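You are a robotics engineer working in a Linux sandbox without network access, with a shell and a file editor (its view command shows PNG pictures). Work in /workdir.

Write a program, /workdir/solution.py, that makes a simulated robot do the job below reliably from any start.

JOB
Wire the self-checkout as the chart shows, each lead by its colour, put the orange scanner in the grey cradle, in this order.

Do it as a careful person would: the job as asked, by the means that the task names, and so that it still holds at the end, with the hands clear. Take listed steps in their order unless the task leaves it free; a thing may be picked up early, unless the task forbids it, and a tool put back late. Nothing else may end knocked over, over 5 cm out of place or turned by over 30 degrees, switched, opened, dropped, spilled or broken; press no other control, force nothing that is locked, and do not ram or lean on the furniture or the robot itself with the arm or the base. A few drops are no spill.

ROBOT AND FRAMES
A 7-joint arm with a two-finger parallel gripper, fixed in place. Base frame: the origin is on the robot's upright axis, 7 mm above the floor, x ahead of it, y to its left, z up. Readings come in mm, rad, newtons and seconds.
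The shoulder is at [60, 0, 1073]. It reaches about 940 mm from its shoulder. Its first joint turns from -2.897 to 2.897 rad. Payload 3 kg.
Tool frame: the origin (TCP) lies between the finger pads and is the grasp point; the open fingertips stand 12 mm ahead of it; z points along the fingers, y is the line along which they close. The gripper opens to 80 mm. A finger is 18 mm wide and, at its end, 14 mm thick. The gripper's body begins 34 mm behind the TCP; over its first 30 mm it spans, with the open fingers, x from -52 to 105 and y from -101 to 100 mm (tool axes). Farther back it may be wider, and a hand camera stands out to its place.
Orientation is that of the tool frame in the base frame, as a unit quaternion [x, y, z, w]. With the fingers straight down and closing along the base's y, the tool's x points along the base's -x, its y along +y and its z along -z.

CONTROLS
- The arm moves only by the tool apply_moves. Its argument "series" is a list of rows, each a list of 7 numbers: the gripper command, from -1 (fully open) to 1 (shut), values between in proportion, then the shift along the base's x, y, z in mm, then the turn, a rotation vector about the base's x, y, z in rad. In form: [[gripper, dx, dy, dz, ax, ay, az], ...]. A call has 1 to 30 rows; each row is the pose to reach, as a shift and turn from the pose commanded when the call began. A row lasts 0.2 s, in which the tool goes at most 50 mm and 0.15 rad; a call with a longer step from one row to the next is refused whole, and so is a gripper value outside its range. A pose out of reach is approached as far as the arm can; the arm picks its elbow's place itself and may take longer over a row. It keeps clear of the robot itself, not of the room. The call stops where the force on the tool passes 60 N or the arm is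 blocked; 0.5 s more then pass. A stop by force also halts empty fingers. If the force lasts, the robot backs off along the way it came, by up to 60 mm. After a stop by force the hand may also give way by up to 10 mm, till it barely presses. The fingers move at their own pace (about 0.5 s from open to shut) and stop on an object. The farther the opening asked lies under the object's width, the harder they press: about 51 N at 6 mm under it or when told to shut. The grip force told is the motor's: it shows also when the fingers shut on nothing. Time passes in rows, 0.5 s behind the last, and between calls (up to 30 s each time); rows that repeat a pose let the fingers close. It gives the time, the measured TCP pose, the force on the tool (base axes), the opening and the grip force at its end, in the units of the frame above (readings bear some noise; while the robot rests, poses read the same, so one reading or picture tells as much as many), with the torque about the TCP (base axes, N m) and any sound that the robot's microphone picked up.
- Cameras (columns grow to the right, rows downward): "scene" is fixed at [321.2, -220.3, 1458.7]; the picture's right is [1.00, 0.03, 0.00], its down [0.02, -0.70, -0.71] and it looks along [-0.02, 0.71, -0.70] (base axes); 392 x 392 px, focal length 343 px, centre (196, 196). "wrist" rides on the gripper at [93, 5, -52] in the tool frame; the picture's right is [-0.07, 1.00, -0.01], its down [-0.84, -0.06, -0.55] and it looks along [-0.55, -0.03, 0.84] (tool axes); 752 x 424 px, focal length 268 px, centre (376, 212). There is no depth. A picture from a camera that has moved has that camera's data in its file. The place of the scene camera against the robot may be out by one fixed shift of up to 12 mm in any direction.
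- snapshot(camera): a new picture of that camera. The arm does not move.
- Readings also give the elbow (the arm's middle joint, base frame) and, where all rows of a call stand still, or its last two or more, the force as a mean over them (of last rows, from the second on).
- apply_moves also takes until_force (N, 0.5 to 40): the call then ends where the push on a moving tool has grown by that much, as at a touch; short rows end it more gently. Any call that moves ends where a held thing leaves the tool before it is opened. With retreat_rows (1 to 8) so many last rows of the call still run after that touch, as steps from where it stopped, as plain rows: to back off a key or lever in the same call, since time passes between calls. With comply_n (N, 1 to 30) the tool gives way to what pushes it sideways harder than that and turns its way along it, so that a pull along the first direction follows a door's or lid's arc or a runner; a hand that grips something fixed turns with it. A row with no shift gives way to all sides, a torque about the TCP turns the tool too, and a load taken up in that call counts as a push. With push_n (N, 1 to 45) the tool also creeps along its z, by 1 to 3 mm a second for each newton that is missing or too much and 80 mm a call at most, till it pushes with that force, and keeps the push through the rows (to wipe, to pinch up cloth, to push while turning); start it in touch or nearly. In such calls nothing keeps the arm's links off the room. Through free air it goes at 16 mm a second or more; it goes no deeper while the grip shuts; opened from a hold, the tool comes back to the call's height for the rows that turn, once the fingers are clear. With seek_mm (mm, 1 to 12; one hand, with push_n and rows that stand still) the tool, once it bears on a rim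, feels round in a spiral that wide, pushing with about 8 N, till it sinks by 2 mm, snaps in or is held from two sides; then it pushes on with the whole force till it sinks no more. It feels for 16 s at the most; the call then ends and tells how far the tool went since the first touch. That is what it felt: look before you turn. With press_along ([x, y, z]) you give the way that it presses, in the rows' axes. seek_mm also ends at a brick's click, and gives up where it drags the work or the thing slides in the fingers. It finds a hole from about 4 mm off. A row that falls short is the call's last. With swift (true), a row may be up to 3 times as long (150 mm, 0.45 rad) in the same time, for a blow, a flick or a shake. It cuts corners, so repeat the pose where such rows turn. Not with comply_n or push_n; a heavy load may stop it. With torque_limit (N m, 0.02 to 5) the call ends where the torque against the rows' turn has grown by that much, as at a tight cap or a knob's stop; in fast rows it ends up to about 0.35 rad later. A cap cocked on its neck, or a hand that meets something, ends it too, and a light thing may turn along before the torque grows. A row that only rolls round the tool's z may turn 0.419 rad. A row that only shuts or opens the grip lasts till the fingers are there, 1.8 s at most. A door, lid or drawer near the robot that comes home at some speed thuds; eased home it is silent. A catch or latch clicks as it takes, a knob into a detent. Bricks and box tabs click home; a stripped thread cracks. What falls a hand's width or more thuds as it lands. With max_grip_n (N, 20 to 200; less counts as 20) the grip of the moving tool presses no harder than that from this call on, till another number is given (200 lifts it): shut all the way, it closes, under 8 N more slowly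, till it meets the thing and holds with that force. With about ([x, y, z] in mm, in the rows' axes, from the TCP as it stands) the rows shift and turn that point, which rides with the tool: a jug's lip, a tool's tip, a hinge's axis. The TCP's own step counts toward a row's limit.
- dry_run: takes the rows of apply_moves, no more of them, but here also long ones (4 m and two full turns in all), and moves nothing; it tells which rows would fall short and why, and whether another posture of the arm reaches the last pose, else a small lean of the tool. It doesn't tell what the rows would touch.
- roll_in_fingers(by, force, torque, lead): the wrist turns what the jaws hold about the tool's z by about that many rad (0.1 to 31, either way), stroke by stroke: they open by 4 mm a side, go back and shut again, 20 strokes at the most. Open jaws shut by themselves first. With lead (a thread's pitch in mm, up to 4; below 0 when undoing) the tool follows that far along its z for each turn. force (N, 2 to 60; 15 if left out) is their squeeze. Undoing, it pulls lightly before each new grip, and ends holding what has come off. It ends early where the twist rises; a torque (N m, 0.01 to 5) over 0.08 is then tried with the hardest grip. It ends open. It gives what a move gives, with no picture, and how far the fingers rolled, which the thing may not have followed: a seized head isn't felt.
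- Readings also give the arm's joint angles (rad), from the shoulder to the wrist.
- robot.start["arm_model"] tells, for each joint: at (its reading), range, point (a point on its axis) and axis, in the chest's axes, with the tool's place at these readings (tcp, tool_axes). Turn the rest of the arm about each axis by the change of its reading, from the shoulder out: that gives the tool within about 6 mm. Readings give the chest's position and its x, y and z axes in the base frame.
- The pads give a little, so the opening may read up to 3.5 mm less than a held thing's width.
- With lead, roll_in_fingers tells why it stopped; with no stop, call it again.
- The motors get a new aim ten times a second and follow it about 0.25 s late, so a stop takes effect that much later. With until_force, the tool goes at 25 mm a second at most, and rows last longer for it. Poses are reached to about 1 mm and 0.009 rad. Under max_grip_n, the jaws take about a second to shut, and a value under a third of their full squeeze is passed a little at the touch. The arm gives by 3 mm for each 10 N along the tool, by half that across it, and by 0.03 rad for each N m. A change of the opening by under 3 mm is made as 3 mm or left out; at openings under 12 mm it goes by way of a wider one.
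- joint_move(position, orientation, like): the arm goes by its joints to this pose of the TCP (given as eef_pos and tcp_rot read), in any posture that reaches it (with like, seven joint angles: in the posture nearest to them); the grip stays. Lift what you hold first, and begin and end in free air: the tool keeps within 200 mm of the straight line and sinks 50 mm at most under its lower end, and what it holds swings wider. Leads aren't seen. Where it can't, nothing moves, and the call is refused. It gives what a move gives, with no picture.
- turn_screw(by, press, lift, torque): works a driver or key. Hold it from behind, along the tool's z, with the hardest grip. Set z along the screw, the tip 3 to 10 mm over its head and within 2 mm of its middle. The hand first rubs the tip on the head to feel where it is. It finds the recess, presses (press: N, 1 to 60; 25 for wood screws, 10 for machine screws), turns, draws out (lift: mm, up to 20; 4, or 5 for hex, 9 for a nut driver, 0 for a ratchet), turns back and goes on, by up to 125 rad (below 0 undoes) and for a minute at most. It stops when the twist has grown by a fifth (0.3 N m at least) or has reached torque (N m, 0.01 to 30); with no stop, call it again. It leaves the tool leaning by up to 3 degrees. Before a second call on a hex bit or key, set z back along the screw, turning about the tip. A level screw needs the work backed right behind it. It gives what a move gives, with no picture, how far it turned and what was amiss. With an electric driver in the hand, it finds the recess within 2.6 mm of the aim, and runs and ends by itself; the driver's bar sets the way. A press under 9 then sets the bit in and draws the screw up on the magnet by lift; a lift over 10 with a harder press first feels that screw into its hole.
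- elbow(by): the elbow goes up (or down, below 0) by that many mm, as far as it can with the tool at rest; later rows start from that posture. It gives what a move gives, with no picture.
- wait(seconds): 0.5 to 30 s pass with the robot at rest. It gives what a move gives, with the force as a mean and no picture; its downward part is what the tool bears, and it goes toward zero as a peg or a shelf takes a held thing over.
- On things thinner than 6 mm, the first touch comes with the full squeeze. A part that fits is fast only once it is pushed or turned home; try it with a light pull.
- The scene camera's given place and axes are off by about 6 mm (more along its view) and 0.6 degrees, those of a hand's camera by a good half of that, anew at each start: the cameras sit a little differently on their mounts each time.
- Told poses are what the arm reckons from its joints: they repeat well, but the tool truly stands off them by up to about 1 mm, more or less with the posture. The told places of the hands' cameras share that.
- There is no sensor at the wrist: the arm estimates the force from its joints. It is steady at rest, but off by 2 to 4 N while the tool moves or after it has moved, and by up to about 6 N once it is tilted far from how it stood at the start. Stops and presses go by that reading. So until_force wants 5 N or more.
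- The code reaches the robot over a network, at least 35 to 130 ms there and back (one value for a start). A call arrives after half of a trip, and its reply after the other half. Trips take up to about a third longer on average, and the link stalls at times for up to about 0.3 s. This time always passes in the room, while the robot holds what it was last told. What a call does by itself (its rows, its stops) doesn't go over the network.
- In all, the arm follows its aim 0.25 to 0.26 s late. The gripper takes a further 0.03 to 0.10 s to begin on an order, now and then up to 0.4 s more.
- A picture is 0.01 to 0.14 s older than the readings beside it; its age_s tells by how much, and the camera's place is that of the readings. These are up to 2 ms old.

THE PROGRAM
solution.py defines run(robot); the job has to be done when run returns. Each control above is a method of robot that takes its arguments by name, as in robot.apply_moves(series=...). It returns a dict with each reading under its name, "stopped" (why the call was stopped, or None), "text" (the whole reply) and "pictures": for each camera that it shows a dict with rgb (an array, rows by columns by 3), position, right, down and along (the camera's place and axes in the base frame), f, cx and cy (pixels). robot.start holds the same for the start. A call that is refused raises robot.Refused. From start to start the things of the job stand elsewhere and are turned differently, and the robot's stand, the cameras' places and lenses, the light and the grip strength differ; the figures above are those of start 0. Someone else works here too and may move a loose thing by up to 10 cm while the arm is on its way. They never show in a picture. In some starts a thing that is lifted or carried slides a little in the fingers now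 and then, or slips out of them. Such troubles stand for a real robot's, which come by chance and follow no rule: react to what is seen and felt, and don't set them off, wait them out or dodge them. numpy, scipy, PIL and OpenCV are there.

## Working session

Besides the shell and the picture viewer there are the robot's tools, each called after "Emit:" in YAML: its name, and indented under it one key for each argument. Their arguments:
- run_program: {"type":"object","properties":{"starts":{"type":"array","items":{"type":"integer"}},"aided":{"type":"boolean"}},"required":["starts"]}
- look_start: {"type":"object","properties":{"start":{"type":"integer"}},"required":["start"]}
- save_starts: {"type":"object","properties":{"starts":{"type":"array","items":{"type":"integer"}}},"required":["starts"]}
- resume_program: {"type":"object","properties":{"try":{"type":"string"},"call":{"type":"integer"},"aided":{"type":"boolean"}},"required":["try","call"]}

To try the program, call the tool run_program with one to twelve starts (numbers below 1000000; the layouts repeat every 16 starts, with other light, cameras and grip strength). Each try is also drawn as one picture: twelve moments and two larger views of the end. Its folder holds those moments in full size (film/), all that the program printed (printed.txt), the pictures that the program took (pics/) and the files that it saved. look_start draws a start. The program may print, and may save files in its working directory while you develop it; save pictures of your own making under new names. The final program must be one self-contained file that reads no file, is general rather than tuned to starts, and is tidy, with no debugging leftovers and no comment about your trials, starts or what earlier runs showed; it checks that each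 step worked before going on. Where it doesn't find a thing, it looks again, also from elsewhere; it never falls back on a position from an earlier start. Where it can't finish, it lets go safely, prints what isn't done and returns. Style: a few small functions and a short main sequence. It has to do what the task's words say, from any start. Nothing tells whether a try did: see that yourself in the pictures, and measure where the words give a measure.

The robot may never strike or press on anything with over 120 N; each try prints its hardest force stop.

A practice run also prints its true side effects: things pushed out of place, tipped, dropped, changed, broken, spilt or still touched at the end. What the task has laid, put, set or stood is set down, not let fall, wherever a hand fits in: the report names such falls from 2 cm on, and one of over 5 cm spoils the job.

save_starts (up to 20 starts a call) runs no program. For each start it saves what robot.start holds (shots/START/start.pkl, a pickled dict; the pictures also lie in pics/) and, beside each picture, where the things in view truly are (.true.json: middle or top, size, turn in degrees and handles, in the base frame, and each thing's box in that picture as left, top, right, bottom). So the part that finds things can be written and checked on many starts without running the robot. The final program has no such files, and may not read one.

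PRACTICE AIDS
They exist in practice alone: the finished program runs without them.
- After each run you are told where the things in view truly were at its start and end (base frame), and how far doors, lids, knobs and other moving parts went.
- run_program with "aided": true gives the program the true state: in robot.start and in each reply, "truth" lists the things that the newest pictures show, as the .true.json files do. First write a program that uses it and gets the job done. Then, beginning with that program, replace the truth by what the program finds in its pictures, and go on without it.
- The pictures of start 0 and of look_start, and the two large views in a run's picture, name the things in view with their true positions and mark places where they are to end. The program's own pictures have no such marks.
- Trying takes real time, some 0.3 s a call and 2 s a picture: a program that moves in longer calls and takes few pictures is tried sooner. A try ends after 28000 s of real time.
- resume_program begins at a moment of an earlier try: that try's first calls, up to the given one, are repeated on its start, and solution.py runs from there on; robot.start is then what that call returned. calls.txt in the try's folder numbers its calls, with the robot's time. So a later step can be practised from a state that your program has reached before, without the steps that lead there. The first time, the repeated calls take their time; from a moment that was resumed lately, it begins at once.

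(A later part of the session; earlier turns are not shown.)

```bash
cd /workdir && sed -n 521,1000p solution.py
```

```text
# ---------------------------------------------------------------- the bench

# Room to keep out of, by the socket it is measured from: half width, front, back, height.
HOUSINGS = (("printer", 49, 0, 130, 84), ("printer", 45, 30, 125, 106), ("reader", 34, 0, 130, 56),
            ("port 3", 103, 0, 130, 64), ("port 3", 95, 8, 122, 68), ("port 3", 300, 160, 300, 280),
            ("card terminal", 34, 0, 115, 52), ("router", 55, 0, 85, 46), ("router", 43, 66, 80, 150))
CRADLE_FROM_READER = np.array([0, 65.5, 16])
HOVER = 100
CABLE_LENGTH, CABLE_STEP = 530, 8


class Bench:
    """What has been measured of the work place, and which sockets are filled."""

    def __init__(self, arm):
        find_bench(arm)
        self.arm, self.sockets = arm, dict(zip(SOCKETS, survey(arm)))
        self.wiring, self.plugged, self.grips, self.scanner_in, self.touched, self.side = {}, {}, {}, False, [], 1
        self.housings = [(Pose([self.sockets[name][0], (front + back) / 2, 0]),
                          np.array([half, (back - front) / 2, top])) for name, half, front, back, top in HOUSINGS]
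        self.look_down(0, -270, 330)
        picture, ys = arm.look(), np.arange(-30, -420, -2.0)
        top = picture.sample(picture.rgb, plane_grid(0, X, Y, np.arange(-320, 320, 2.0), ys))
        self.palette = Palette(top[ys > -270])
        beyond = (abs(self.palette.tints(top)) > 0.2) | ~top.any(2)
        self.edge = ys[np.argmax((beyond.mean(1) > 0.6) | (ys == ys[-1]))]
        self.scene = self.overview = Scene(self)
        self.feel_table()

    def feel_table(self):
        """Put the frame's origin at the height where the fingertips meet the table."""
        arm, spot = self.arm, self.scene.free_spot(LEADS[0], [0, -150], -90 * DEG)
        touch = Pose([*spot.p[:2], FINGERTIP], hand(-90 * DEG))
        arm.grip(0)
        arm.travel(touch.shifted(HOVER * Z))
        arm.go(touch.shifted(28 * Z))
        if arm.move(touch.shifted(6 * Z), step=5, until_force=7):
            arm.move(touch.shifted(-7 * Z), step=1, until_force=6)
        error = arm.pose.p[2] - FINGERTIP
        if abs(error) < 3:
            arm.frame = arm.frame.shifted(error * Z)
            arm.camera_fix = arm.camera_fix.shifted(-error * arm.mount.R[2])
        arm.go(touch.shifted(HOVER * Z))

    def look_down(self, x, y, height):
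        """Bring the camera over that point, or as near as it gets, on the robot's side of the hand."""
        for part, tilt in product((1, 0.8, 0.6), (15, 22, 8, 0)):
            pose = self.arm.aimed(np.array([part * x, min(y, -120), height]), hand(-90 * DEG, tilt * DEG), 0)
            if self.arm.reaches(pose):
                break
        self.arm.travel(pose)

    def look_over(self, x, height=330):
        """Look at the table from high above, at about that x."""
        self.look_down(x, -220, height)
        return Scene(self)

    def view(self):
        return View(self.arm.look(), self.palette)

    def search(self, colour, count=1):
        """Look over the table, from one place after another, till so many loose things of a colour show."""
        scenes = []
        for x in (0, 250, 450, -250, -450):
            scenes.append(self.look_over(x))
            if len(scenes[-1].things[colour]) >= count:
                break
        self.scene = self.overview = max(scenes, key=lambda scene: len(scene.things[colour]))
        return self.scene

    def look_closer(self, colour, thing):
        """Look anew from just above a thing; gives its pose if it is still there."""
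        self.look_down(thing.p[0], thing.p[1] - 25, 210)
        self.scene = Scene(self)
        near = [other for other in self.scene.things[colour] if norm(other.p - thing.p) < 25]
        return min(near, key=lambda other: norm(other.p - thing.p), default=None)

    def filled(self, colour):
        return [socket for socket, lead in self.plugged.items() if lead == colour]

    def empty(self, colour):
        return [socket for socket, lead in self.wiring.items() if lead == colour and socket not in self.plugged]

    def tries_at(self, place):
        """How often the fingers have gone down about there since the last plug went in."""
        return sum(norm((place - earlier)[:2]) < 20 for earlier in self.touched)

    def seat(self, socket):
        """The pose of a plug that is home."""
        return Pose(self.sockets[socket] - HALF["red"][0] * Y, turn(90 * DEG * Z))

    def cradled(self):
        """The pose of the scanner in its cradle."""
        return Pose(self.sockets["reader"] + CRADLE_FROM_READER + HALF[SCANNER][2] * Z, turn(90 * DEG * Z))


class Scene:
    """The loose things and the cables in a new picture."""

    def __init__(self, bench):
        self.bench, self.view = bench, bench.view()
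        self.picture, masks = self.view.picture, self.view.masks
        for socket, colour in bench.plugged.items():
            masks[colour] = self.without(masks[colour], colour, bench.seat(socket))
        self.things = {colour: self.view.find(colour, bench.edge)[:1 if colour == SCANNER else 2] for colour in HUES}
        ys = self.picture.on_level(np.dstack(np.indices(masks[SCANNER].shape)[::-1]), 0)[..., 1]
        self.masks = {colour: mask * (ys > bench.edge + 4) * (ys < 0) for colour, mask in masks.items()}

    def without(self, mask, colour, thing):
        outline = cv2.convexHull(np.int32(np.rint(self.picture.pixels(thing(corners(HALF[colour] + 1.5))))))
        return cv2.fillConvexPoly(mask.copy(), outline, 0)

    def obstacles(self, but=None):
        """Boxes round all that the hand must not meet."""
        bodies = [(colour, thing) for colour in HUES for thing in self.things[colour]
                  if not but or norm(thing.p - but.p) > 8]
        bodies += [(colour, self.bench.seat(socket)) for socket, colour in self.bench.plugged.items()]
        return (self.bench.housings + [(pose, HALF[colour] - 1) for colour, pose in bodies]
                + [(pose, np.array([26, 4, 3])) for _, pose in bodies])

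    def clutter(self, colour=None, thing=None):
        """A mask of all cables and things, but for this thing's body or, with no thing, all of this colour."""
        masks = [mask for other, mask in self.masks.items() if other != colour]
        if thing is not None:
            masks.append(self.without(self.masks[colour], colour, thing))
        return np.float32(np.max(masks, 0) > 0.6)

    def cover(self, mask, points, unseen=0.5):
        """How much of each set of points the mask covers."""
        return self.picture.sample(mask, np.array(points, ndmin=3), unseen).mean(1).squeeze()

    def middle(self, colour):
        """The x about which a lead lies."""
        weights = self.masks[colour] ** 4
        xs = self.picture.on_level(np.dstack(np.indices(weights.shape)[::-1]), 0)[..., 0]
        return np.sum(xs * weights) / (weights.sum() + 1)

    def bight(self, colour, yaw):
        """The pose of a plug whose cable would begin where this lead comes nearest to the table's edge."""
        pieces = ndimage.label(self.masks[colour] > 0.8, np.ones((3, 3)))[0]
        pixels = np.argwhere((pieces > 0) & (np.bincount(pieces.ravel())[pieces] > 150))[:, ::-1]
        if not len(pixels):
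            raise Trouble(f"the {colour} lead is not found")
        places = self.picture.on_level(pixels, 3)
        return lying(colour, places[places[:, 1].argmin()] + 2 * Y, yaw) @ Pose(20 * X)

    def awkwardness(self, places):
        """How far these places lie outside the part of the table where the hand has room all round."""
        x, y = places[..., 0], places[..., 1]
        return np.maximum(np.maximum(y + 120, self.bench.edge + 70 - y), 0) + np.maximum(abs(x) - 340, 0)

    def free_spot(self, colour, wish, yaw):
        """A pose on the table near the wish, with nothing under it and room round it for the fingers."""
        places = lattice(np.arange(-420, 541, 15), np.arange(self.bench.edge + 60, -110, 15), [0])
        cost = norm(places[:, :2] - wish)
        for room, weight in ((5, 8000), (30, 2500)):
            patch = lattice(*np.outer(HALF[colour][:2] + room, np.linspace(-1, 1, 21)), [6]) @ turn(yaw * Z).T
            cost += weight * self.cover(self.clutter(), places[:, None] + patch)
        return lying(colour, places[cost.argmin()], yaw)

    def trace(self, colour, plug):
        """Points along the cable from a plug's back, as far as it shows on the table."""
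        mask = cv2.GaussianBlur(np.maximum(self.masks[colour], 0.3 * self.clutter(colour)), (0, 0), 1.5)
        kinks, curves, _ = lattice(np.linspace(-0.6, 0.6, 13), np.linspace(-0.24, 0.24, 13), [0]).T
        points, way = [self.picture.on_level(self.picture.pixels(plug(-20 * X)), 3)], heading(-plug.R[:, 0])
        while len(points) * CABLE_STEP < CABLE_LENGTH:
            ways = way + kinks[:, None] + curves[:, None] * np.arange(9)
            ahead = points[-1] + np.cumsum(np.dstack([np.cos(ways), np.sin(ways), 0 * ways]), 1) * CABLE_STEP / 2
            scores = self.cover(mask, ahead, 0) - 0.1 * abs(kinks) - 0.3 * abs(curves)
            if scores.max() < 0.2:
                break
            points.append(ahead[scores.argmax(), 1])
            way = ways[scores.argmax(), 2]
        return np.array(points)


def wiring_on_line(colours):
    """The wiring, if a line of colour names crosses each of the chart's wires at both its ends; else None."""
    runs = [(colour, np.mean([at for at, _ in run]))
            for colour, run in groupby(enumerate(colours), lambda item: item[1]) if colour]
    names, at = [colour for colour, _ in runs], np.array([at for _, at in runs])
    if len(runs) != 8 or not set(names[2:6]) == set(names[:2] + names[6:]) == set(LEADS):
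        return None
    places = np.interp(at, at[[0, 1, 6, 7]], SOCKET_SPACING[[0, 1, 7, 8]])
    off = abs(places[:, None] - SOCKET_SPACING)
    return tuple(zip(np.take(SOCKETS, off.argmin(1)).tolist(), names)) if off.min(1).max() < 14 else None


def read_chart(bench):
    """The colour of the lead for each socket, as most lines across the chart tell it."""
    bench.arm.grip(80)
    for x, tilt in ((0, 30), (60, 38), (-60, 38), (0, 45)):
        pose = bench.arm.aimed(np.array([x, 150, 110]), hand(-90 * DEG, -tilt * DEG), 330)
        if not bench.arm.reaches(pose):
            continue
        bench.arm.travel(pose)
        view, votes = bench.view(), Counter()
        for yaw in np.arange(-16, 17, 4) * DEG:
            lines = plane_grid(200 * Y, turn(yaw * Z) @ X, Z, np.arange(-260.0, 260), np.arange(40, 200, 2.0))
            shown = np.array([cv2.blur(view.shows(colour, lines), (3, 1)) for colour in LEADS])
            names = np.where(shown.max(0) > 0.8, np.take(LEADS, shown.argmax(0)), "")
            votes.update(map(wiring_on_line, names.tolist()))
        del votes[None]
        if votes.total() >= 3:
            return dict(votes.most_common(1)[0][0])
    raise Trouble("the chart could not be read")


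# ---------------------------------------------------------------- where the hand fits

FINGERTIP = 12
FINGER = np.vstack([lattice((-9, 0, 9), np.linspace(inner, outer, 3), [z]) for z, inner, outer in
                    ((12, 0, 14), (7, 0, 14), (2, 0, 15), (-4, 0, 16), (-10, 0, 17), (-22, 10, 27), (-34, 20, 36))])
PALM = np.vstack([lattice(np.linspace(-31, 31, 9), np.linspace(-102, 102, 18), (-34, -50)),
                  lattice((-31, 31), np.linspace(-102, 102, 12), (-70, -95)),
                  lattice((-52, -42), (-30, 0, 30), (-40, -60, -90)),
                  lattice((50, 70, 90, 106), (-32, -10, 10, 32), (-42, -70))])

PINCH = 20  # the opening round a cable

# The tool's pose on a thing. The fingers go down by entry farther along it, comb other cables
# aside, shut, and draw it along its length by each of draws, out from under those cables.
Hold = namedtuple("Hold", "tool opening entry draws")


def fingers(opening):
    right = FINGER + opening / 2 * Y
    return np.vstack([right, right * [1, -1, 1]])


def tips_at(place, height, R):
    """The tool's pose over the place, with the fingers' lowest point at that height."""
    return Pose([place[0], place[1], height - (FINGER @ R.T)[:, 2].min()], R)


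def fits(poses, opening, boxes, margin=2):
    """Whether the hand keeps clear of the boxes in all these poses."""
    points = np.vstack([pose(np.vstack([fingers(opening), PALM])) for pose in poses])
    return all((abs(pose.inv()(points)) - half).max(1).min() > margin for pose, half in boxes)


def way_down(pose):
    return [pose.shifted(up * Z) for up in (0, 10, 20, 45, 80)]


def workable(arm, *poses):
    """Whether the arm can go down to each pose, and from one to the other without unwinding its wrist."""
    return (all(abs(arm.bearing_and_roll(pose)[1]) < 158 * DEG for pose in poses)
            and all(abs(arm.swing(*pair)) < 215 * DEG for pair in pairwise(poses))
            and arm.reaches(*(pose.shifted(up * Z) for pose in poses for up in (0, 85))))


def finger_places(scene, colour, thing):
    """Yields cost, place along the thing, the tips' height and the rest of a hold, by the cables that lie there."""
    length, width, _ = HALF[colour]
    clutter, others, nose = scene.clutter(colour, thing), scene.clutter(colour), length + TIP[colour] + 4

    @cache
    def beside(along, opening):
        ys = np.linspace(width + 2, opening / 2 + 15, 9)
        return scene.cover(clutter, thing(lattice(along + np.linspace(-11, 11, 12), np.r_[ys, -ys], [0])))

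    @cache
    def across(rear, front):
        top = lattice(np.linspace(rear, front, 30), np.linspace(3 - width, width - 3, 7), [HALF[colour][2]])
        return scene.cover(others, thing(top), 0)

    if colour == SCANNER:
        alongs, heights, slacks, entries = (-10, 0, -22), (12.5,), (8, 4), (0, -15, 15, -30, 30, -45, 45, -60, 70)
    else:
        alongs, heights, slacks, entries = (-3, -8, 1), (1.2, 4.7), (6, 3), (0, -12, 12, -24, 24)
    for along, height, slack, entry in product(alongs, heights, slacks, entries):
        opening, down = 2 * (width + slack), along + entry
        cost = (beside(down, opening) + 0.3 * beside(along, opening)) * (400 if height < 4 else 70)
        cost += 400 * across(down - 11, down + 11) + 7 * abs(entry) / length
        cost += 3 * alongs.index(along) + 12 * heights.index(height) + 4 * slacks.index(slack)
        draws = [along - nose] * bool(down < nose and across(down, nose))
        draws += [along + length] * bool(colour == SCANNER and down > -length and across(-length, down))
        yield cost + 10 * len(draws), along, height, (opening, entry, draws)


def hand_turns(arm, colour, way):
    """Yields cost and the tool's axes on a thing, where the arm reaches it in each pose along its way."""
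    for side, tilt in product([0] if colour == SCANNER else [0, 180], (0, 10, 18, 28, -20)):
        tool = Pose(10 * Z - 4 * X, turn(-tilt * DEG * Y) @ hand(side * DEG))
        if workable(arm, *(pose @ tool for pose in way)):
            yield 0.4 * abs(tilt - 10) + abs(arm.swing(way[0] @ tool, way[-1] @ tool)) / (8 * DEG), tool.R


def plan_hold(scene, colour, thing, way, tries):
    """The best hold on the thing to bring it along the way, or None; after many tries a poorer one will do."""
    boxes, (_, width, half_height) = scene.obstacles(thing), HALF[colour]
    limit = 35 + 6 * tries - 30 * scene.bench.tries_at(thing.p)
    places = [place for place in finger_places(scene, colour, thing) if place[0] < limit]
    options = product(hand_turns(scene.bench.arm, colour, [thing, *way]), places)
    for (_, R), (_, along, height, rest) in sorted(options, key=lambda pair: pair[0][0] + pair[1][0]):
        hold = Hold(tips_at([along, 0], height - half_height, R), *rest)
        here = way_down(thing @ hold.tool.shifted(hold.entry * X))
        here += [pose for draw in [0, *hold.draws] for pose in way_down(thing @ hold.tool.shifted(draw * X))]
        if fits(here, hold.opening, boxes, 3) and fits([way[-1] @ hold.tool], 2 * width + 5, boxes, 1):
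            return hold
    return None


def plan_roll(bench, plug):
    """Poses that roll a plug over by the fingertips' edge, above its cable and the other way each time; or None."""
    bench.side = -bench.side
    for first, side in product((52, 42), (bench.side, -bench.side)):
        poses = [Pose([*plug.p[:2], height], hand(heading(side * plug.R[:, 1]), tilt * DEG)) @ Pose([9, 0, -FINGERTIP])
                 for tilt, height in ((first, 12), (10, 20), (-28, 9.5))]
        if fits(way_down(poses[0]) + poses, 70, bench.housings) and workable(bench.arm, *poses):
            return poses
    return None


def plan_nudge(scene, plug):
    """Where the shut fingers begin and end a push that brings a plug sideways away from the devices; or None."""
    bench, boxes, shift = scene.bench, scene.obstacles(), (-140 - plug.p[1]) * Y
    if shift[1] > -25 or abs(plug.R[1, 0]) > 0.7:
        return None
    for tilt, behind, side in product((0, 15), range(18, 36, 2), (1, -1)):
        start = tips_at(plug(-8 * X) + behind * Y, 2, hand(side * 90 * DEG, side * tilt * DEG))
        if (not bench.tries_at(start.p) and fits(way_down(start), 0, boxes, 3)
                and workable(bench.arm, start, start.shifted(shift))):
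            return start, start.shifted(shift)
    return None


def pinches(scene, colour, ends, behind):
    """Yields cost and pose for taking a cable about so far behind a plug, that plug and the length left over."""
    clutter, others, ys = scene.clutter(), scene.clutter(colour), np.linspace(9, PINCH / 2 + 15, 7)
    for cable, plug in ends:
        for at, skew in product(range(2, len(cable) - 2), (0, -25, 25)):
            spot = Pose(cable[at], turn((heading(cable[at - 2] - cable[at + 2]) + skew * DEG) * Z))
            crowd = (scene.cover(clutter, spot(lattice(np.linspace(-11, 11, 8), np.r_[ys, -ys], [0])))
                     + scene.cover(others, spot(lattice(np.linspace(-20, 20, 16), (-6, 0, 6), [0]))))
            strands = sum(norm(strand[:25] - spot.p).min() < 12 for strand, _ in ends if strand is not cable)
            cost = 500 * crowd + 40 * strands + 0.15 * abs(at * CABLE_STEP - behind) + 0.2 * abs(skew)
            cost += 30 * scene.bench.tries_at(spot.p)
            yield cost, spot, plug, CABLE_LENGTH - at * CABLE_STEP - norm(plug - cable[0]) - 20


def pulls(scene, colour, plug, pinched):
    """Shifts of a pinched place on the cable, those first that bring the plug best into the open."""
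    shifts = np.array([turn(way * DEG * Z) @ X * far
                       for way in range(0, 360, 15) for far in (50, 80, 120, 170, 230, 300)])
    ends = pinched + shifts
    towed = ends + (plug - ends) * np.minimum(norm(plug - pinched) / norm(plug - ends), 1)[:, None]
    room, clutter = lattice(*[np.linspace(-40, 40, 21)] * 2, [0]), scene.clutter(colour) + 0.3 * scene.clutter()
    cost = sum(scene.awkwardness(places) + 200 * scene.cover(clutter, places[:, None] + room)
               + np.maximum(40 - norm(places - plug), 0) for places in (towed, (towed + plug + shifts) / 2))
    for twin in scene.things[colour]:
        if 10 < norm(twin.p - plug) < 60:  # it follows a pull along the lead, but not one across it
            cost += np.maximum(110 - abs(twin.inv()(plug + shifts)[:, 1]), 0)
    order = np.argsort(cost + 0.25 * norm(shifts) + 0.4 * scene.awkwardness(ends))
    return shifts[order][ends[order, 1] > scene.bench.edge + 30]


def pulls_aside(scene, _colour, plug, pinched):
    """Shifts of a pinched place on the cable toward the table's left end, the longest first."""
    farthest = max(-350 - norm(plug - pinched), -590)
    xs = np.arange(farthest, min(farthest + 120, pinched[0] - 40), 20)
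    return lattice(xs, [scene.bench.edge + 100], pinched[2:]) - pinched


def plan_drag(scene, colour, ends, shifts=pulls, behind=0):
    """Where the fingers take a lead and where they leave it, to tow one of its ends."""
    bench, boxes = scene.bench, scene.obstacles()
    anchors = [bench.seat(socket)(-25 * X) for socket in bench.filled(colour)]
    for _, spot, plug, slack in sorted(pinches(scene, colour, ends, behind), key=lambda way: way[0]):
        turns = [hand(heading(spot.R[:, 0]) + side, tilt * DEG) for tilt, side in product((0, 15, -15, 28), (0, np.pi))]
        starts = [tips_at(spot.p - 9 * R[:, 2], 0.5, R) for R in turns]
        starts = [start for start in starts if fits(way_down(start), PINCH, boxes, 3) and workable(bench.arm, start)]
        for shift, start in product(starts and shifts(scene, colour, plug, spot.p), starts):
            end = start.shifted(shift)
            if (all(norm(end.p - anchor) < slack for anchor in anchors) and fits(way_down(end), PINCH, boxes)
                    and fits([start.shifted(shift / 2)], 5, bench.housings) and workable(bench.arm, start, end)):
                return start, end
    raise NoRoom(f"there is no room for the hand at the {colour} lead")


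def shoves(scene, scanner):
    """Yields cost, point of contact, outward normal there and the shift, for ways to push the scanner into the open."""
    length, width, _ = HALF[SCANNER]
    contacts = [(15 * abs(part), [part * length, side * width, 0], side * Y)
                for side in (-1, 1) for part in (0, -0.9, 0.9)]
    contacts += [(10, [end * length, 0, 0], end * X) for end in (-1, 1)]
    body = scanner(lattice(np.linspace(-length, length, 7), (3 - width, 0, width - 3), [0]))
    room = scanner(lattice(np.linspace(-length, length, 20), np.linspace(-width - 25, width + 25, 20), [0]))
    clutter, boxes = scene.clutter(SCANNER), scene.obstacles(scanner)
    for (cost, contact, normal), veer, far in product(contacts, (0, -18, 18, -35, 35), (45, 70, 100)):
        shift = turn(veer * DEG * Z) @ scanner.R @ -normal * far
        swept = np.vstack([body + part * shift for part in (0.25, 0.5, 0.75, 1, 1.25)])
        cost += scene.awkwardness(scanner(contact) + shift) + 200 * (swept[:, 1].min() < scene.bench.edge)
        cost += 0.1 * far + 0.2 * abs(veer) + 150 * scene.cover(clutter, room + shift)
        cost += 30 * scene.bench.tries_at(scanner(contact))
        cost += 15 * sum((abs(pose.inv()(swept)) < half).all(1).any() for pose, half in boxes + scene.bench.housings)
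        yield cost, scanner(contact), scanner.R @ normal, shift


def plan_shove(scene, scanner):
    """Where the shut fingers begin and end a push that frees the scanner."""
    bench, boxes = scene.bench, scene.obstacles(scanner)
    yaws = [heading(scanner.R[:, 0]) + quarter * 90 * DEG for quarter in (1, 3, 0, 2)] + [90 * DEG, -90 * DEG]
    for _, contact, normal, shift in sorted(shoves(scene, scanner), key=lambda way: way[0]):
        for tilt, yaw in product((0, 15, 25, 35), yaws):
            start = tips_at(contact, 8, hand(yaw, tilt * DEG))
            tips = start(fingers(0))
            start = start.shifted((2.5 - ((tips[tips[:, 2] < 2 * HALF[SCANNER][2]] - contact) @ normal).min()) * normal)
            path = [start.shifted(part * shift) for part in (0, 0.3, 0.6, 1)]
            if (fits(way_down(start), 0, boxes) and fits(path, 0, bench.housings)
                    and workable(bench.arm, start, path[-1])):
                return start, path[-1]
    raise NoRoom("there is no room for the hand at the scanner")


# ---------------------------------------------------------------- handling

SWINGS = (0, 30, -30, 60, -60, 90, -90)  # turns about the vertical that may bring a leaning hand within reach
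HANGING, LAID_OUT = np.array([[25, 0, CABLE_LENGTH + 45], [450, 0, 60]])  # a held plug, from where its twin is to lie


def raised(pose, height=HOVER):
    return pose.shifted(max(height - pose.p[2], 0) * Z)


def lower(arm, pose, allowed):
    """Go down to the pose by feel; the fingers may bear on something up to so far above it."""
    arm.go(pose.shifted(26 * Z))
    if not arm.move(pose, step=3, until_force=7) and arm.pose.p[2] - pose.p[2] > allowed:
        raise Trouble("the fingers came down on something")


def rise(arm):
    """Lift the empty hand; where a cable has caught on it, give way to it, work the fingers and lift again."""
    for opening in (45, 10, 80, 80):
        if arm.move(raised(arm.pose.shifted(30 * Z), 170), step=20, until_force=10) or not arm.reading["stopped"]:
            return
        arm.move(arm.pose.shifted(15 * arm.force / norm(arm.force)), step=5, until_force=7)
        arm.grip(opening)


def let_go(arm, opening):
    arm.grip(opening)
    rise(arm)


def unhook(bench):
    """Where the camera shows a cable hanging behind a finger's pad, lean the hand till it slides off."""
    arm, view, upright = bench.arm, bench.view(), bench.arm.pose
    coloured = np.float32((abs(chroma(view.picture.rgb)) > 0.55) | (view.masks["blue"] > 0.9))
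    close_by, inside = cv2.erode(coloured, np.ones((7, 7))), arm.width / 2
    for side in (-1, 1):
        ledge = upright(lattice(range(-9, 10, 3), side * (inside + np.arange(-4, 13, 2)), (-12, -16)))
        if view.picture.sample(close_by, ledge[None]).sum() > 2:
            R = upright.R @ turn(-side * 65 * DEG * X)
            leaning = [Pose(upright.p, turn(swing * DEG * Z) @ R) for swing in SWINGS]
            arm.grip(80)
            arm.move(next((pose for pose in leaning if workable(arm, upright, pose)), upright), rest=3, until_force=15)
            arm.move(upright)


def shove(bench, start, end):
    """Push along the table with the shut fingers."""
    arm = bench.arm
    bench.touched.append(start.p)
    arm.grip(0)
    arm.travel(raised(start))
    lower(arm, start, 6)
    arm.move(arm.pose.shifted(end.p - start.p), step=5, until_force=12)
    arm.move(arm.pose.shifted((start.p - end.p) * 8 / norm(start.p - end.p)))
    rise(arm)


def pinch(arm, start):
    """Shut the fingers on a cable, at the table or higher up, where it arches."""
    arm.grip(PINCH)
    arm.travel(raised(start))
    lower(arm, start, 2.5)
```

```bash
cd /workdir && sed -n 1001,1480p solution.py
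```

```text
    for _ in range(3):
        arm.grip(0)
        if 0.5 < arm.width < 7:
            return
        arm.grip(PINCH)
        arm.go(arm.pose.shifted(14 * Z), step=5, until_force=10)
    raise Trouble("the fingers did not shut on the cable alone")


def drag(scene, start, end):
    """Pinch a cable, lift it over what lies about, and lay it down at the end or short of where it holds back."""
    arm = scene.bench.arm
    scene.bench.touched.append(start.p)
    pinch(arm, start)
    shift = end.p - start.p
    lift, inward = (24 + norm(shift) ** 2 / 800) * Z, max(shift[1], 0) * Y
    if not arm.move(start.shifted(0.3 * shift + 0.6 * inward + lift), end.shifted(lift), step=5, until_force=12):
        end = tips_at(arm.pose.p - 20 * shift / norm(shift), 0.5, end.R)
    arm.move(end.shifted(3 * Z), step=5, until_force=7)
    let_go(arm, 60 if fits(way_down(end), 60, scene.obstacles()) else PINCH)
    unhook(scene.bench)


def set_down(arm, place):
    """Lower what is held till it stands and let it go; tells whether the tool got down to the place."""
    if arm.move(place.shifted(16 * Z), step=5, until_force=9):
        arm.move(place.shifted(-9 * Z), step=2, until_force=6)
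    above = arm.pose.p[2] - place.p[2]
    let_go(arm, max(arm.width + 10, 50))
    return above < 4.5


def bring_over(arm, place, swing=0):
    """Bring what is held over the place or as near as its cable lets it, turned by as much of the swing as can be."""
    start = raised(arm.pose, 62)
    ends = [Pose([*place[:2], start.p[2]], turn(part * swing * Z) @ start.R) for part in (1, 0.75, 0.5, 0)]
    arm.move(start, next((end for end in ends if workable(arm, start, end)), ends[-1]), step=10, until_force=10)


def lay_at(arm, place, swing=0):
    bring_over(arm, place, swing)
    set_down(arm, tips_at(arm.pose.p, 6, arm.pose.R))


def roll_over(arm, start, *onward):
    """Let go of a plug that lies on its side, take it by its two ends instead and roll it flat."""
    let_go(arm, 32)
    arm.grip(70)
    arm.travel(raised(start))
    lower(arm, start, 3)
    arm.grip(0)
    arm.move(*onward, step=4, until_force=9)
    let_go(arm, 70)


def lay_flat(bench, colour, plug):
    """Roll a held plug off its side; one that lies askew or leaves no room for that is laid out in the open."""
    arm, yaw = bench.arm, heading(plug.R[:, 0])
    if arm.width < 2 * HALF[colour][1] - 2 and (poses := plan_roll(bench, arm.pose)):
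        return roll_over(arm, *poses)
    arm.grip(arm.width + 4, max_grip_n=200)
    arm.go(tips_at(arm.pose.p, 5, hand(heading(arm.pose.R[:, 0]))), step=4)
    arm.grip(0)
    others = [bench.seat(socket) for socket in bench.filled(colour)] + bench.overview.things[colour]
    x = max(others, key=lambda other: norm(other.p - plug.p)).p[0]
    swing, far = wrap(heading([-np.sign(x), -2]) - yaw), np.clip(x - 400 * np.sign(x), -340, 340)
    bench.touched.append(bench.overview.free_spot(colour, [far, -170], yaw + swing).p)
    return lay_at(arm, bench.touched[-1], swing)


def grasp(bench, colour, thing, hold):
    """From above the thing, go down and shut the fingers on it, gently at first."""
    arm = bench.arm
    lower(arm, thing @ hold.tool.shifted(hold.entry * X), 1.5)
    if hold.entry:
        arm.go(thing @ hold.tool, step=3, until_force=8)
    if all(arm.grip(0, max_grip_n=force) and abs(arm.width + 0.9 - 2 * HALF[colour][1]) < 1.2 for force in (20, 200)):
        return
    if colour != SCANNER and 10 < arm.width < 23:
        lay_flat(bench, colour, thing)
    arm.grip(hold.opening, max_grip_n=200)
    raise Trouble(f"the fingers did not shut squarely on the {colour} thing")


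def pick(bench, colour, thing, hold):
    """Take the thing, after a last look at it, and lift it a little."""
    arm = bench.arm
    bench.touched.append(thing.p)
    arm.grip(hold.opening)
    arm.travel(raised(thing @ hold.tool))
    view = bench.view()
    seen, score = view.fit(colour, thing)
    moved = thing.inv()(seen.p)
    if score < SURE or norm(moved / [13, 8, 1]) > 1:
        raise Trouble(f"the {colour} thing is no longer where it was seen")
    seen = seen @ Pose(-moved * X)  # along the slanting view, the look from above is the better
    grasp(bench, colour, seen, hold)
    for draw in hold.draws:
        arm.move(seen @ hold.tool.shifted(draw * X + 3 * Z), step=5, until_force=10)
    arm.go(arm.pose.shifted(35 * Z), step=12)
    if arm.width < 8:
        raise Trouble(f"the {colour} thing has slipped out")


def carry(arm, goal, climb):
    """Bring what is held to the goal, low at first, climbing so far and turning it late, in front of the devices."""
    start = arm.pose
    first, last = (np.array([pose.p[0], min(pose.p[1], -85), start.p[2]]) for pose in (start, goal))
    swing = arm.swing(start, goal)
    tilt = rotvec((turn(swing * Z) @ start.R).T @ goal.R)
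    path = [Pose(first + gone * (last - first) + turned * climb * Z,
                 turn(turned * swing * Z) @ start.R @ turn(gone * tilt))
            for gone, turned in ((0, 0), (0.5, 0.25), (0.85, 0.6), (1, 1))]
    if not arm.move(*path, goal, step=20, until_force=24):
        if arm.reading["stopped"]:
            raise Trouble(f"the carrying was {arm.reading['stopped']}")
        arm.move(raised(arm.pose, 130))
        arm.travel(raised(goal, 130))
        arm.go(goal, until_force=10)


def lift_clear(bench, colour, tool, laid_out):
    """Lift a lead by the held plug till it hangs free of the others, and lay it out straight behind that plug."""
    arm, start = bench.arm, bench.arm.pose
    top = laid_out @ Pose(HANGING - LAID_OUT) @ tool
    above = np.linspace([bench.overview.middle(colour), *top.p[1:]], top.p, 6)
    climb, swing = next((p for p in above if arm.reaches(Pose(p, top.R))), top.p) - start.p, arm.swing(start, top)
    roll = arm.bearing_and_roll(Pose(start.p + climb, top.R))[1]
    wide = 90 * Y * (abs(roll) > 140 * DEG)  # a wrist near its end needs more room from the shoulder
    path = [Pose(start.p + part * climb + wide, turn(part * swing * Z) @ start.R) for part in (0.15, 0.5, 1)]
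    arm.go(*path, step=20, until_force=12)
    arm.go(top, step=10, rest=6)
    arm.go(laid_out @ tool, step=12)


def held_now(bench, colour, tool):
    """The tool's pose on the held thing, which may have slid; the surer the camera is of that, the more it counts."""
    arm, view, sharp = bench.arm, bench.view(), colour != SCANNER
    expected = arm.pose @ tool.inv()
    unmoved = view.fit(colour, expected, (0.7, 0.6, 0.5, 0.01, 0.015, 0.01), sharp)[1]
    seen, score = view.fit(colour, expected, (6, 0.6, 3, 0.01, 0.15 if sharp else 0.05, 0.01), sharp)
    if score < SURE or arm.width < 8:
        raise Trouble(f"the {colour} thing has slipped out or sits badly in the fingers")
    slid, trust = expected.inv() @ seen, np.interp(score - unmoved, (0.02, 0.18), (0, 1))
    return Pose(trust * slid.p * [1, 0, 1], turn(trust * rotvec(slid.R) * Y)).inv() @ tool


def free_hand(bench):
    """After trouble: put down what is still held and lift the hand."""
    arm = bench.arm
    if arm.opening == 0 and arm.width > 8:
        kind, wish = SCANNER if arm.width > 30 else LEADS[0], [0.8 * arm.pose.p[0], -130]
        lay_at(arm, bench.overview.free_spot(kind, wish, heading(arm.pose.R[:, 0])).p)
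    else:
        let_go(arm, max(arm.opening, PINCH * (arm.width > 1)))
    unhook(bench)


# ---------------------------------------------------------------- the leads

SAG = 0.3  # the arm sinks by this part of what it gives under a level push


def press(arm, force, limit=-12):
    """Push toward the sockets, level and without side load, up to the force or y's limit; lightly after a snap."""
    height = arm.pose.p[2]
    while (missing := (10 if arm.heard["snap"] else force) + arm.force[1]) > 0 and arm.pose.p[1] < limit:
        onward = np.clip(missing / 4, 1.5, 6) * (Y + SAG * Z)
        centring = 0.15 * arm.force[0] * X + 0.7 * (height - arm.pose.p[2]) * Z
        if not arm.move(arm.commanded.shifted(onward + centring), step=2):
            break
    arm.move(arm.pose)


def push_in(arm, colour, home):
    """Push the held plug at its socket, and feel round if it meets the rim; tells whether the tip went in."""
    def within(depth):
        return arm.heard["snap"] or -8 < home.p[1] - arm.pose.p[1] < depth

    arm.heard["snap"] = 0
    arm.move(home, step=1.5, until_force=9)
    press(arm, 20)
    if not within(TIP[colour] - 1.5):
        arm.move(arm.commanded, rest=3, push_n=12, seek_mm=4, press_along=(arm.frame.R @ Y).tolist())
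    press(arm, min(8 + 0.6 * arm.reading["grip_force"], 46))
    if within(TIP[colour] - 1.5) and not within(5.2):
        press(arm, 46, home.p[1] - 1)
    return within(TIP[colour] - 2.5)


def press_from_behind(arm, housings):
    """Press a plug home that sticks in its socket, with the fingers astride its cable, where they cannot slide."""
    start = arm.pose
    upright, tilted = (tips_at(start.p, SOCKET_HEIGHT - 10, R) for R in (hand(heading(start.R[:, 0])), start.R))
    beside, opening = upright if fits([upright], 10, housings) and arm.reaches(upright) else tilted, arm.opening
    arm.move(arm.pose.shifted(-20 * Y), beside.shifted(-42 * Y), step=10)
    arm.grip(10)
    arm.move(beside.shifted(-12 * Y), step=3, until_force=12)
    press(arm, 49, beside.p[1] - 8)
    arm.move(arm.pose.shifted(-3 * Y))
    arm.grip(opening)


def holds_fast(arm, home):
    """Take a plug in its socket again and try it with a light pull."""
    arm.go(home.shifted(-3 * Y), step=5, until_force=10)
    arm.grip(0)
    fast = not arm.move(home.shifted(-12 * Y), step=1, until_force=14) and arm.reading["stopped"]
    return fast


def plug_in(bench, colour, planned, socket):
    """Bring the held plug to the socket and push till it snaps in; if it does not, draw it out and try once more."""
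    arm, seat, opening = bench.arm, bench.seat(socket), 2 * HALF[colour][1] + 5
    before = (seat @ planned).shifted(30 * Z - 40 * Y)
    carry(arm, before, 45)
    for _ in range(2):
        home = seat @ held_now(bench, colour, planned)
        ready = home.shifted(-(TIP[colour] + 4) * Y)
        if not fits([home.shifted(-4 * Y)], opening, bench.housings, 0):
            break
        arm.go(ready.shifted(14 * Z - 4 * Y), step=20)
        arm.go(ready, step=4, until_force=8)
        if push_in(arm, colour, home):
            arm.grip(opening)
            if not arm.heard["snap"]:
                press_from_behind(arm, bench.housings)
            if arm.heard["snap"] or holds_fast(arm, home):
                bench.plugged[socket], bench.grips[socket] = colour, (home, opening)
                return let_go(arm, opening)
        arm.go(ready.shifted(-10 * Y), before, step=5, until_force=40)
        arm.travel(before)
    raise Trouble(f"the {colour} plug did not snap into the {socket}")


def plugs_in_turn(bench, plugs, sockets):
    """Pairs of plug and socket: first the untried plugs, and the short ways, which leave the other end lying."""
    return sorted(product(plugs, sockets),
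                  key=lambda pair: (bench.tries_at(pair[0].p), norm(pair[0].p - bench.sockets[pair[1]])))


def lost_end(scene, colour, plug):
    """The cable from where it goes out of sight back to this plug, and a guess at the other plug's place."""
    cable = scene.trace(colour, plug)[::-1]
    if len(cable) < 8:
        raise Trouble(f"the loose end of the {colour} lead is not found")
    onward = -Y if cable[0, 1] < scene.bench.edge + 25 else (cable[0] - cable[1]) / CABLE_STEP
    beyond = cable[0] + np.outer((3, 2, 1), onward) * CABLE_STEP
    return np.vstack([beyond, cable]), cable[0] + onward * (CABLE_LENGTH + 20 - len(cable) * CABLE_STEP)


def shift_plug(scene, colour, plug, way, tries):
    """Lay a plug where the hand can take it along its way; tells whether it could be held for that."""
    bench = scene.bench
    for swing in np.array([0, 45, -45]) * DEG:
        spot = bench.overview.free_spot(colour, [plug.p[0], -170], heading(plug.R[:, 0]) + swing)
        if any(hand_turns(bench.arm, colour, [spot, *way])) and (hold := plan_hold(scene, colour, plug, [spot], tries)):
            pick(bench, colour, plug, hold)
            lay_at(bench.arm, spot.p, swing)
            return True
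    return False


def fetch(bench, colour, plug):
    """Follow a lead from a plug or its bight, and tow the end that is out of sight into the open."""
    scene = bench.look_over(plug.p[0], 310)
    drag(scene, *plan_drag(scene, colour, [lost_end(scene, colour, plug)]))


def tow(bench, colour, plugs):
    """Take a lead by its cable and tow one of these plugs into the open; tells whether there was room for that."""
    scene = bench.look_over(plugs[0].p[0], 310)
    for flip in (0, np.pi):
        with suppress(NoRoom):
            ends = [(scene.trace(colour, plug @ Pose(R=turn(flip * Z))), plug.p) for plug in plugs]
            drag(scene, *plan_drag(scene, colour, ends))
            return True
    return False


def ways_in(bench, colour):
    """The plug's poses on its way to each socket that may come next; a lead from the far side is laid out first."""
    ways = {socket: [bench.seat(socket)] for socket in bench.empty(colour)}
    outer = max(ways, key=lambda socket: abs(bench.sockets[socket][0]))
    side = np.sign(bench.sockets[outer][0])
    if len(ways) == 2 and bench.overview.middle(colour) * side < 0:
        tail = bench.overview.free_spot(colour, [-30 * side, -170], heading(side * X))
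        return {outer: [tail @ Pose(LAID_OUT), *ways[outer]]}
    return ways


def bring_out(bench, colour, found, tries):
    """Bring a plug into the open: in the fingers, by a push, by its cable, or by as much of the cable as shows."""
    if any(shift_plug(scene, colour, plug, way, tries) for plug, scene, way in found):
        return
    for plug, scene, _ in found:
        if nudge := plan_nudge(scene, plug):
            shove(bench, *nudge)
            return
    if found and tow(bench, colour, [plug for plug, _, _ in found]):
        return
    filled = bench.filled(colour)
    fetch(bench, colour, bench.seat(filled[0]) if filled else bench.overview.bight(colour, tries * np.pi))


def wire_step(bench, colour, tries):
    """Plug in one end of a lead or, where neither can be taken as it lies, bring one into the open."""
    ways, close_ups = ways_in(bench, colour), {}
    seats = [bench.seat(socket) for socket in bench.filled(colour)]
    plugs = bench.scene.things[colour][:2 - len(seats)]
    if len(plugs + seats) == 1 and (seats or tries % 2):
        return fetch(bench, colour, (plugs + seats)[0])
    cornered = [plug for plug in plugs if not bench.edge + 40 < plug.p[1] < -75 and tries < 3]
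    untried = [plug for plug in plugs if not bench.tries_at(plug.p) and tries % 2]
    for seen, socket in plugs_in_turn(bench, cornered or untried or plugs, ways):
        if seen not in close_ups:
            close_ups[seen] = bench.look_closer(colour, seen), bench.scene, ways[socket]
        plug, scene, _ = close_ups[seen]
        if plug and (hold := plan_hold(scene, colour, plug, ways[socket], tries)):
            pick(bench, colour, plug, hold)
            for laid_out in ways[socket][:-1]:
                lift_clear(bench, colour, hold.tool, laid_out)
            return plug_in(bench, colour, hold.tool, socket)
    return bring_out(bench, colour, [close_up for close_up in close_ups.values() if close_up[0]], tries)


def press_again(arm, home, opening):
    """Take a plug that has backed out a little, and press it home."""
    start = home.shifted(-4 * Y)
    arm.grip(opening)
    arm.travel(raised(start, 130))
    lower(arm, start, 2)
    arm.grip(0)
    arm.heard["snap"] = 0
    press(arm, min(8 + 0.6 * arm.reading["grip_force"], 40), home.p[1] + 1)
    let_go(arm, opening)


def check_plugs(bench):
    """Look at the filled sockets: strike out those whose plug is gone, and press in a plug that stands out."""
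    depths = {}
    for x in (-270, 0, 270):
        bench.look_down(x, -120, 200)
        view = bench.view()
        for socket in [socket for socket in bench.plugged if abs(bench.sockets[socket][0] - x) < 135]:
            colour, seat = bench.plugged[socket], bench.seat(socket)
            if view.fit(colour, seat, (3, 1, 0, 0, 0, 0.03))[1] < 0.3:
                del bench.plugged[socket]
            else:
                depths[socket] = view.fit(colour, seat, (3, 1, 0, 0, 0, 0.06), sharp=True)[0].p[1] - seat.p[1]
    for socket, depth in depths.items():
        if depth < np.median(list(depths.values())) - 1.2:
            press_again(bench.arm, *bench.grips[socket])


# ---------------------------------------------------------------- the scanner

def move_scanner(bench, scanner, goal, tries):
    """Lay the scanner at the goal and tell whether it sits; where it can't be taken, push it into the open."""
    arm = bench.arm
    if not scanner:
        raise Trouble("the scanner is no longer where it was seen")
    for scanner.R in sorted([scanner.R, scanner.R @ turn(np.pi * Z)], key=lambda R: -R[:, 0] @ goal.R[:, 0]):
        if hold := plan_hold(bench.scene, SCANNER, scanner, [goal], tries):
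            pick(bench, SCANNER, scanner, hold)
            over = (goal @ hold.tool).shifted(25 * Z)
            carry(arm, raised(over, 65).shifted(min(-90 - over.p[1], 0) * Y), 10)
            place = goal @ held_now(bench, SCANNER, hold.tool)
            arm.go(place.shifted(25 * Z + (arm.pose.p - place.p) * Y), place.shifted(25 * Z), step=20)
            return set_down(arm, place)
    shove(bench, *plan_shove(bench.scene, scanner))
    return False


def off_cradle(bench):
    """How far the scanner lies off the middle of its cradle."""
    goal = bench.cradled()
    bench.arm.travel(bench.arm.aimed(goal.p, hand(90 * DEG, 35 * DEG), 200))
    seen, score = bench.view().fit(SCANNER, goal, (6, 3, 0, 0, 0, 0.1))
    if score < SURE:
        raise Trouble("the scanner is not found")
    return seen.p - goal.p


def scanner_step(bench, tries):
    """Lay the scanner in its cradle, from the table or from where it sits askew; tells whether it is in."""
    goal = bench.cradled() @ Pose(1.5 * Z, turn(4 * DEG * X))  # the lean keeps the hand off the printer
    loose = bench.scene.things[SCANNER]
    scanner = bench.look_closer(SCANNER, loose[0]) if loose else goal.shifted(off_cradle(bench) + 2 * Z)
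    return move_scanner(bench, scanner, goal, tries) and norm(off_cradle(bench)) < 7


# ---------------------------------------------------------------- the job

def attempt(bench, action, *arguments):
    """Run a step; after trouble, free the hand."""
    try:
        return action(bench, *arguments)
    except Trouble as trouble:
        print("Trying again:", trouble)
        with suppress(Trouble):
            free_hand(bench)
        return False


def scanner_aside(bench, tries):
    """Lay the scanner at the table's right end, where no cable will fall on it; tells whether it is there."""
    spot, found = bench.look_over(330).free_spot(SCANNER, [490, -230], 0), bench.search(SCANNER).things[SCANNER]
    if not found:
        raise Trouble("the scanner is not found")
    return found[0].p[0] > 400 or move_scanner(bench, bench.look_closer(SCANNER, found[0]), spot, tries)


def lead_aside(bench, colour, beyond):
    """Tow a lead that lies on the left out of the others' way by its bight; tells whether none of it is in the way."""
    scene = bench.look_over(-280)
    ends = [(scene.trace(colour, plug), plug.p) for plug in scene.things[colour] if beyond < plug.p[0] < 50]
    if ends:
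        drag(scene, *plan_drag(scene, colour, ends, pulls_aside, CABLE_LENGTH / 2))
    return not ends


def undone(bench):
    """What is left: the leads, in a turn that keeps their loops off each other's plugs, and then the scanner."""
    leads = [bench.wiring[device] for device in ("reader", "printer", "router", "card terminal")]
    return [colour for colour in leads if bench.empty(colour)] + [SCANNER] * (not bench.scanner_in)


def make_room(bench):
    """Clear the scanner and the lead that goes in last from where the first leads will hang."""
    any(attempt(bench, scanner_aside, tries) for tries in range(9))
    any(attempt(bench, lead_aside, bench.wiring["card terminal"], x) for x in (-330, -290, -250))


def step(bench, colour, tries):
    """Find the things of a colour anew and bring them one step on."""
    bench.search(colour, len(bench.empty(colour)) or 1)
    if colour == SCANNER:
        bench.scanner_in = scanner_step(bench, tries)
    else:
        wire_step(bench, colour, tries)


def work(bench):
    """Do step after step, checking each, till all is done; a lead that resists waits till the others are in."""
    tries = Counter()
    for _ in range(70):
        todo = [colour for colour in undone(bench) if tries[colour] < 16]
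        if not todo:
            return
        colour, filled = min(todo, key=lambda colour: (colour == SCANNER, tries[colour] // 10)), len(bench.plugged)
        attempt(bench, step, colour, tries[colour] % 10)
        tries[colour] += 1
        if len(bench.plugged) > filled:
            tries[colour], bench.touched = 0, []
        if bench.arm.heard.pop("pop", 0) or undone(bench) == [SCANNER]:
            attempt(bench, check_plugs)


def report(bench):
    print("Plugged in:", ", ".join(f"{colour} at {socket}" for socket, colour in bench.plugged.items()) or "nothing")
    for colour in undone(bench):
        print("Not done:", "the scanner is not in its cradle" if colour == SCANNER else f"the {colour} lead is not in")


def run(robot):
    arm = Arm(robot)
    try:
        bench = Bench(arm)
        bench.wiring = read_chart(bench)
    except Trouble as trouble:
        print("Not done: neither the leads nor the scanner, as", trouble)
        with suppress(Trouble):
            rise(arm)
        return
    make_room(bench)
    work(bench)
    attempt(bench, Bench.look_over, 0)
    report(bench)
```

```bash
cd /workdir && cp solution.py /tmp/solution_103.py && grep -n -A8 "^def holds_fast" src/g_act.py && python3 - <<'E'
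import re
p='/workdir/src/g_act.py'; s=open(p).read()
s2=re.sub(r'    fast = (not arm\.move\(home\.shifted\(-12 \* Y\).*)\n(?:.*# DEV\n)*    return fast\n', r'    return \1\n', s)
assert s2!=s; open(p,'w').write(s2)
E
./fin; diff /tmp/solution_103.py solution.py
```

```text
283:def holds_fast(arm, home):
284-    """Take a plug in its socket again and try it with a light pull."""
285-    arm.go(home.shifted(-3 * Y), step=5, until_force=10)
286-    arm.grip(0)
287-    fast = not arm.move(home.shifted(-12 * Y), step=1, until_force=14) and arm.reading["stopped"]
288-    print("FAST", bool(fast), arm.pose.p - home.p)  # DEV
289-    return fast
290-
291-
once ['__call__', '_colour', '__matmul__']
undefined set()
unused pulls_aside {'_colour'}
1478 lines
1208,1209c1208
<     fast = not arm.move(home.shifted(-12 * Y), step=1, until_force=14) and arm.reading["stopped"]
<     return fast
---
>     return not arm.move(home.shifted(-12 * Y), step=1, until_force=14) and arm.reading["stopped"]
```

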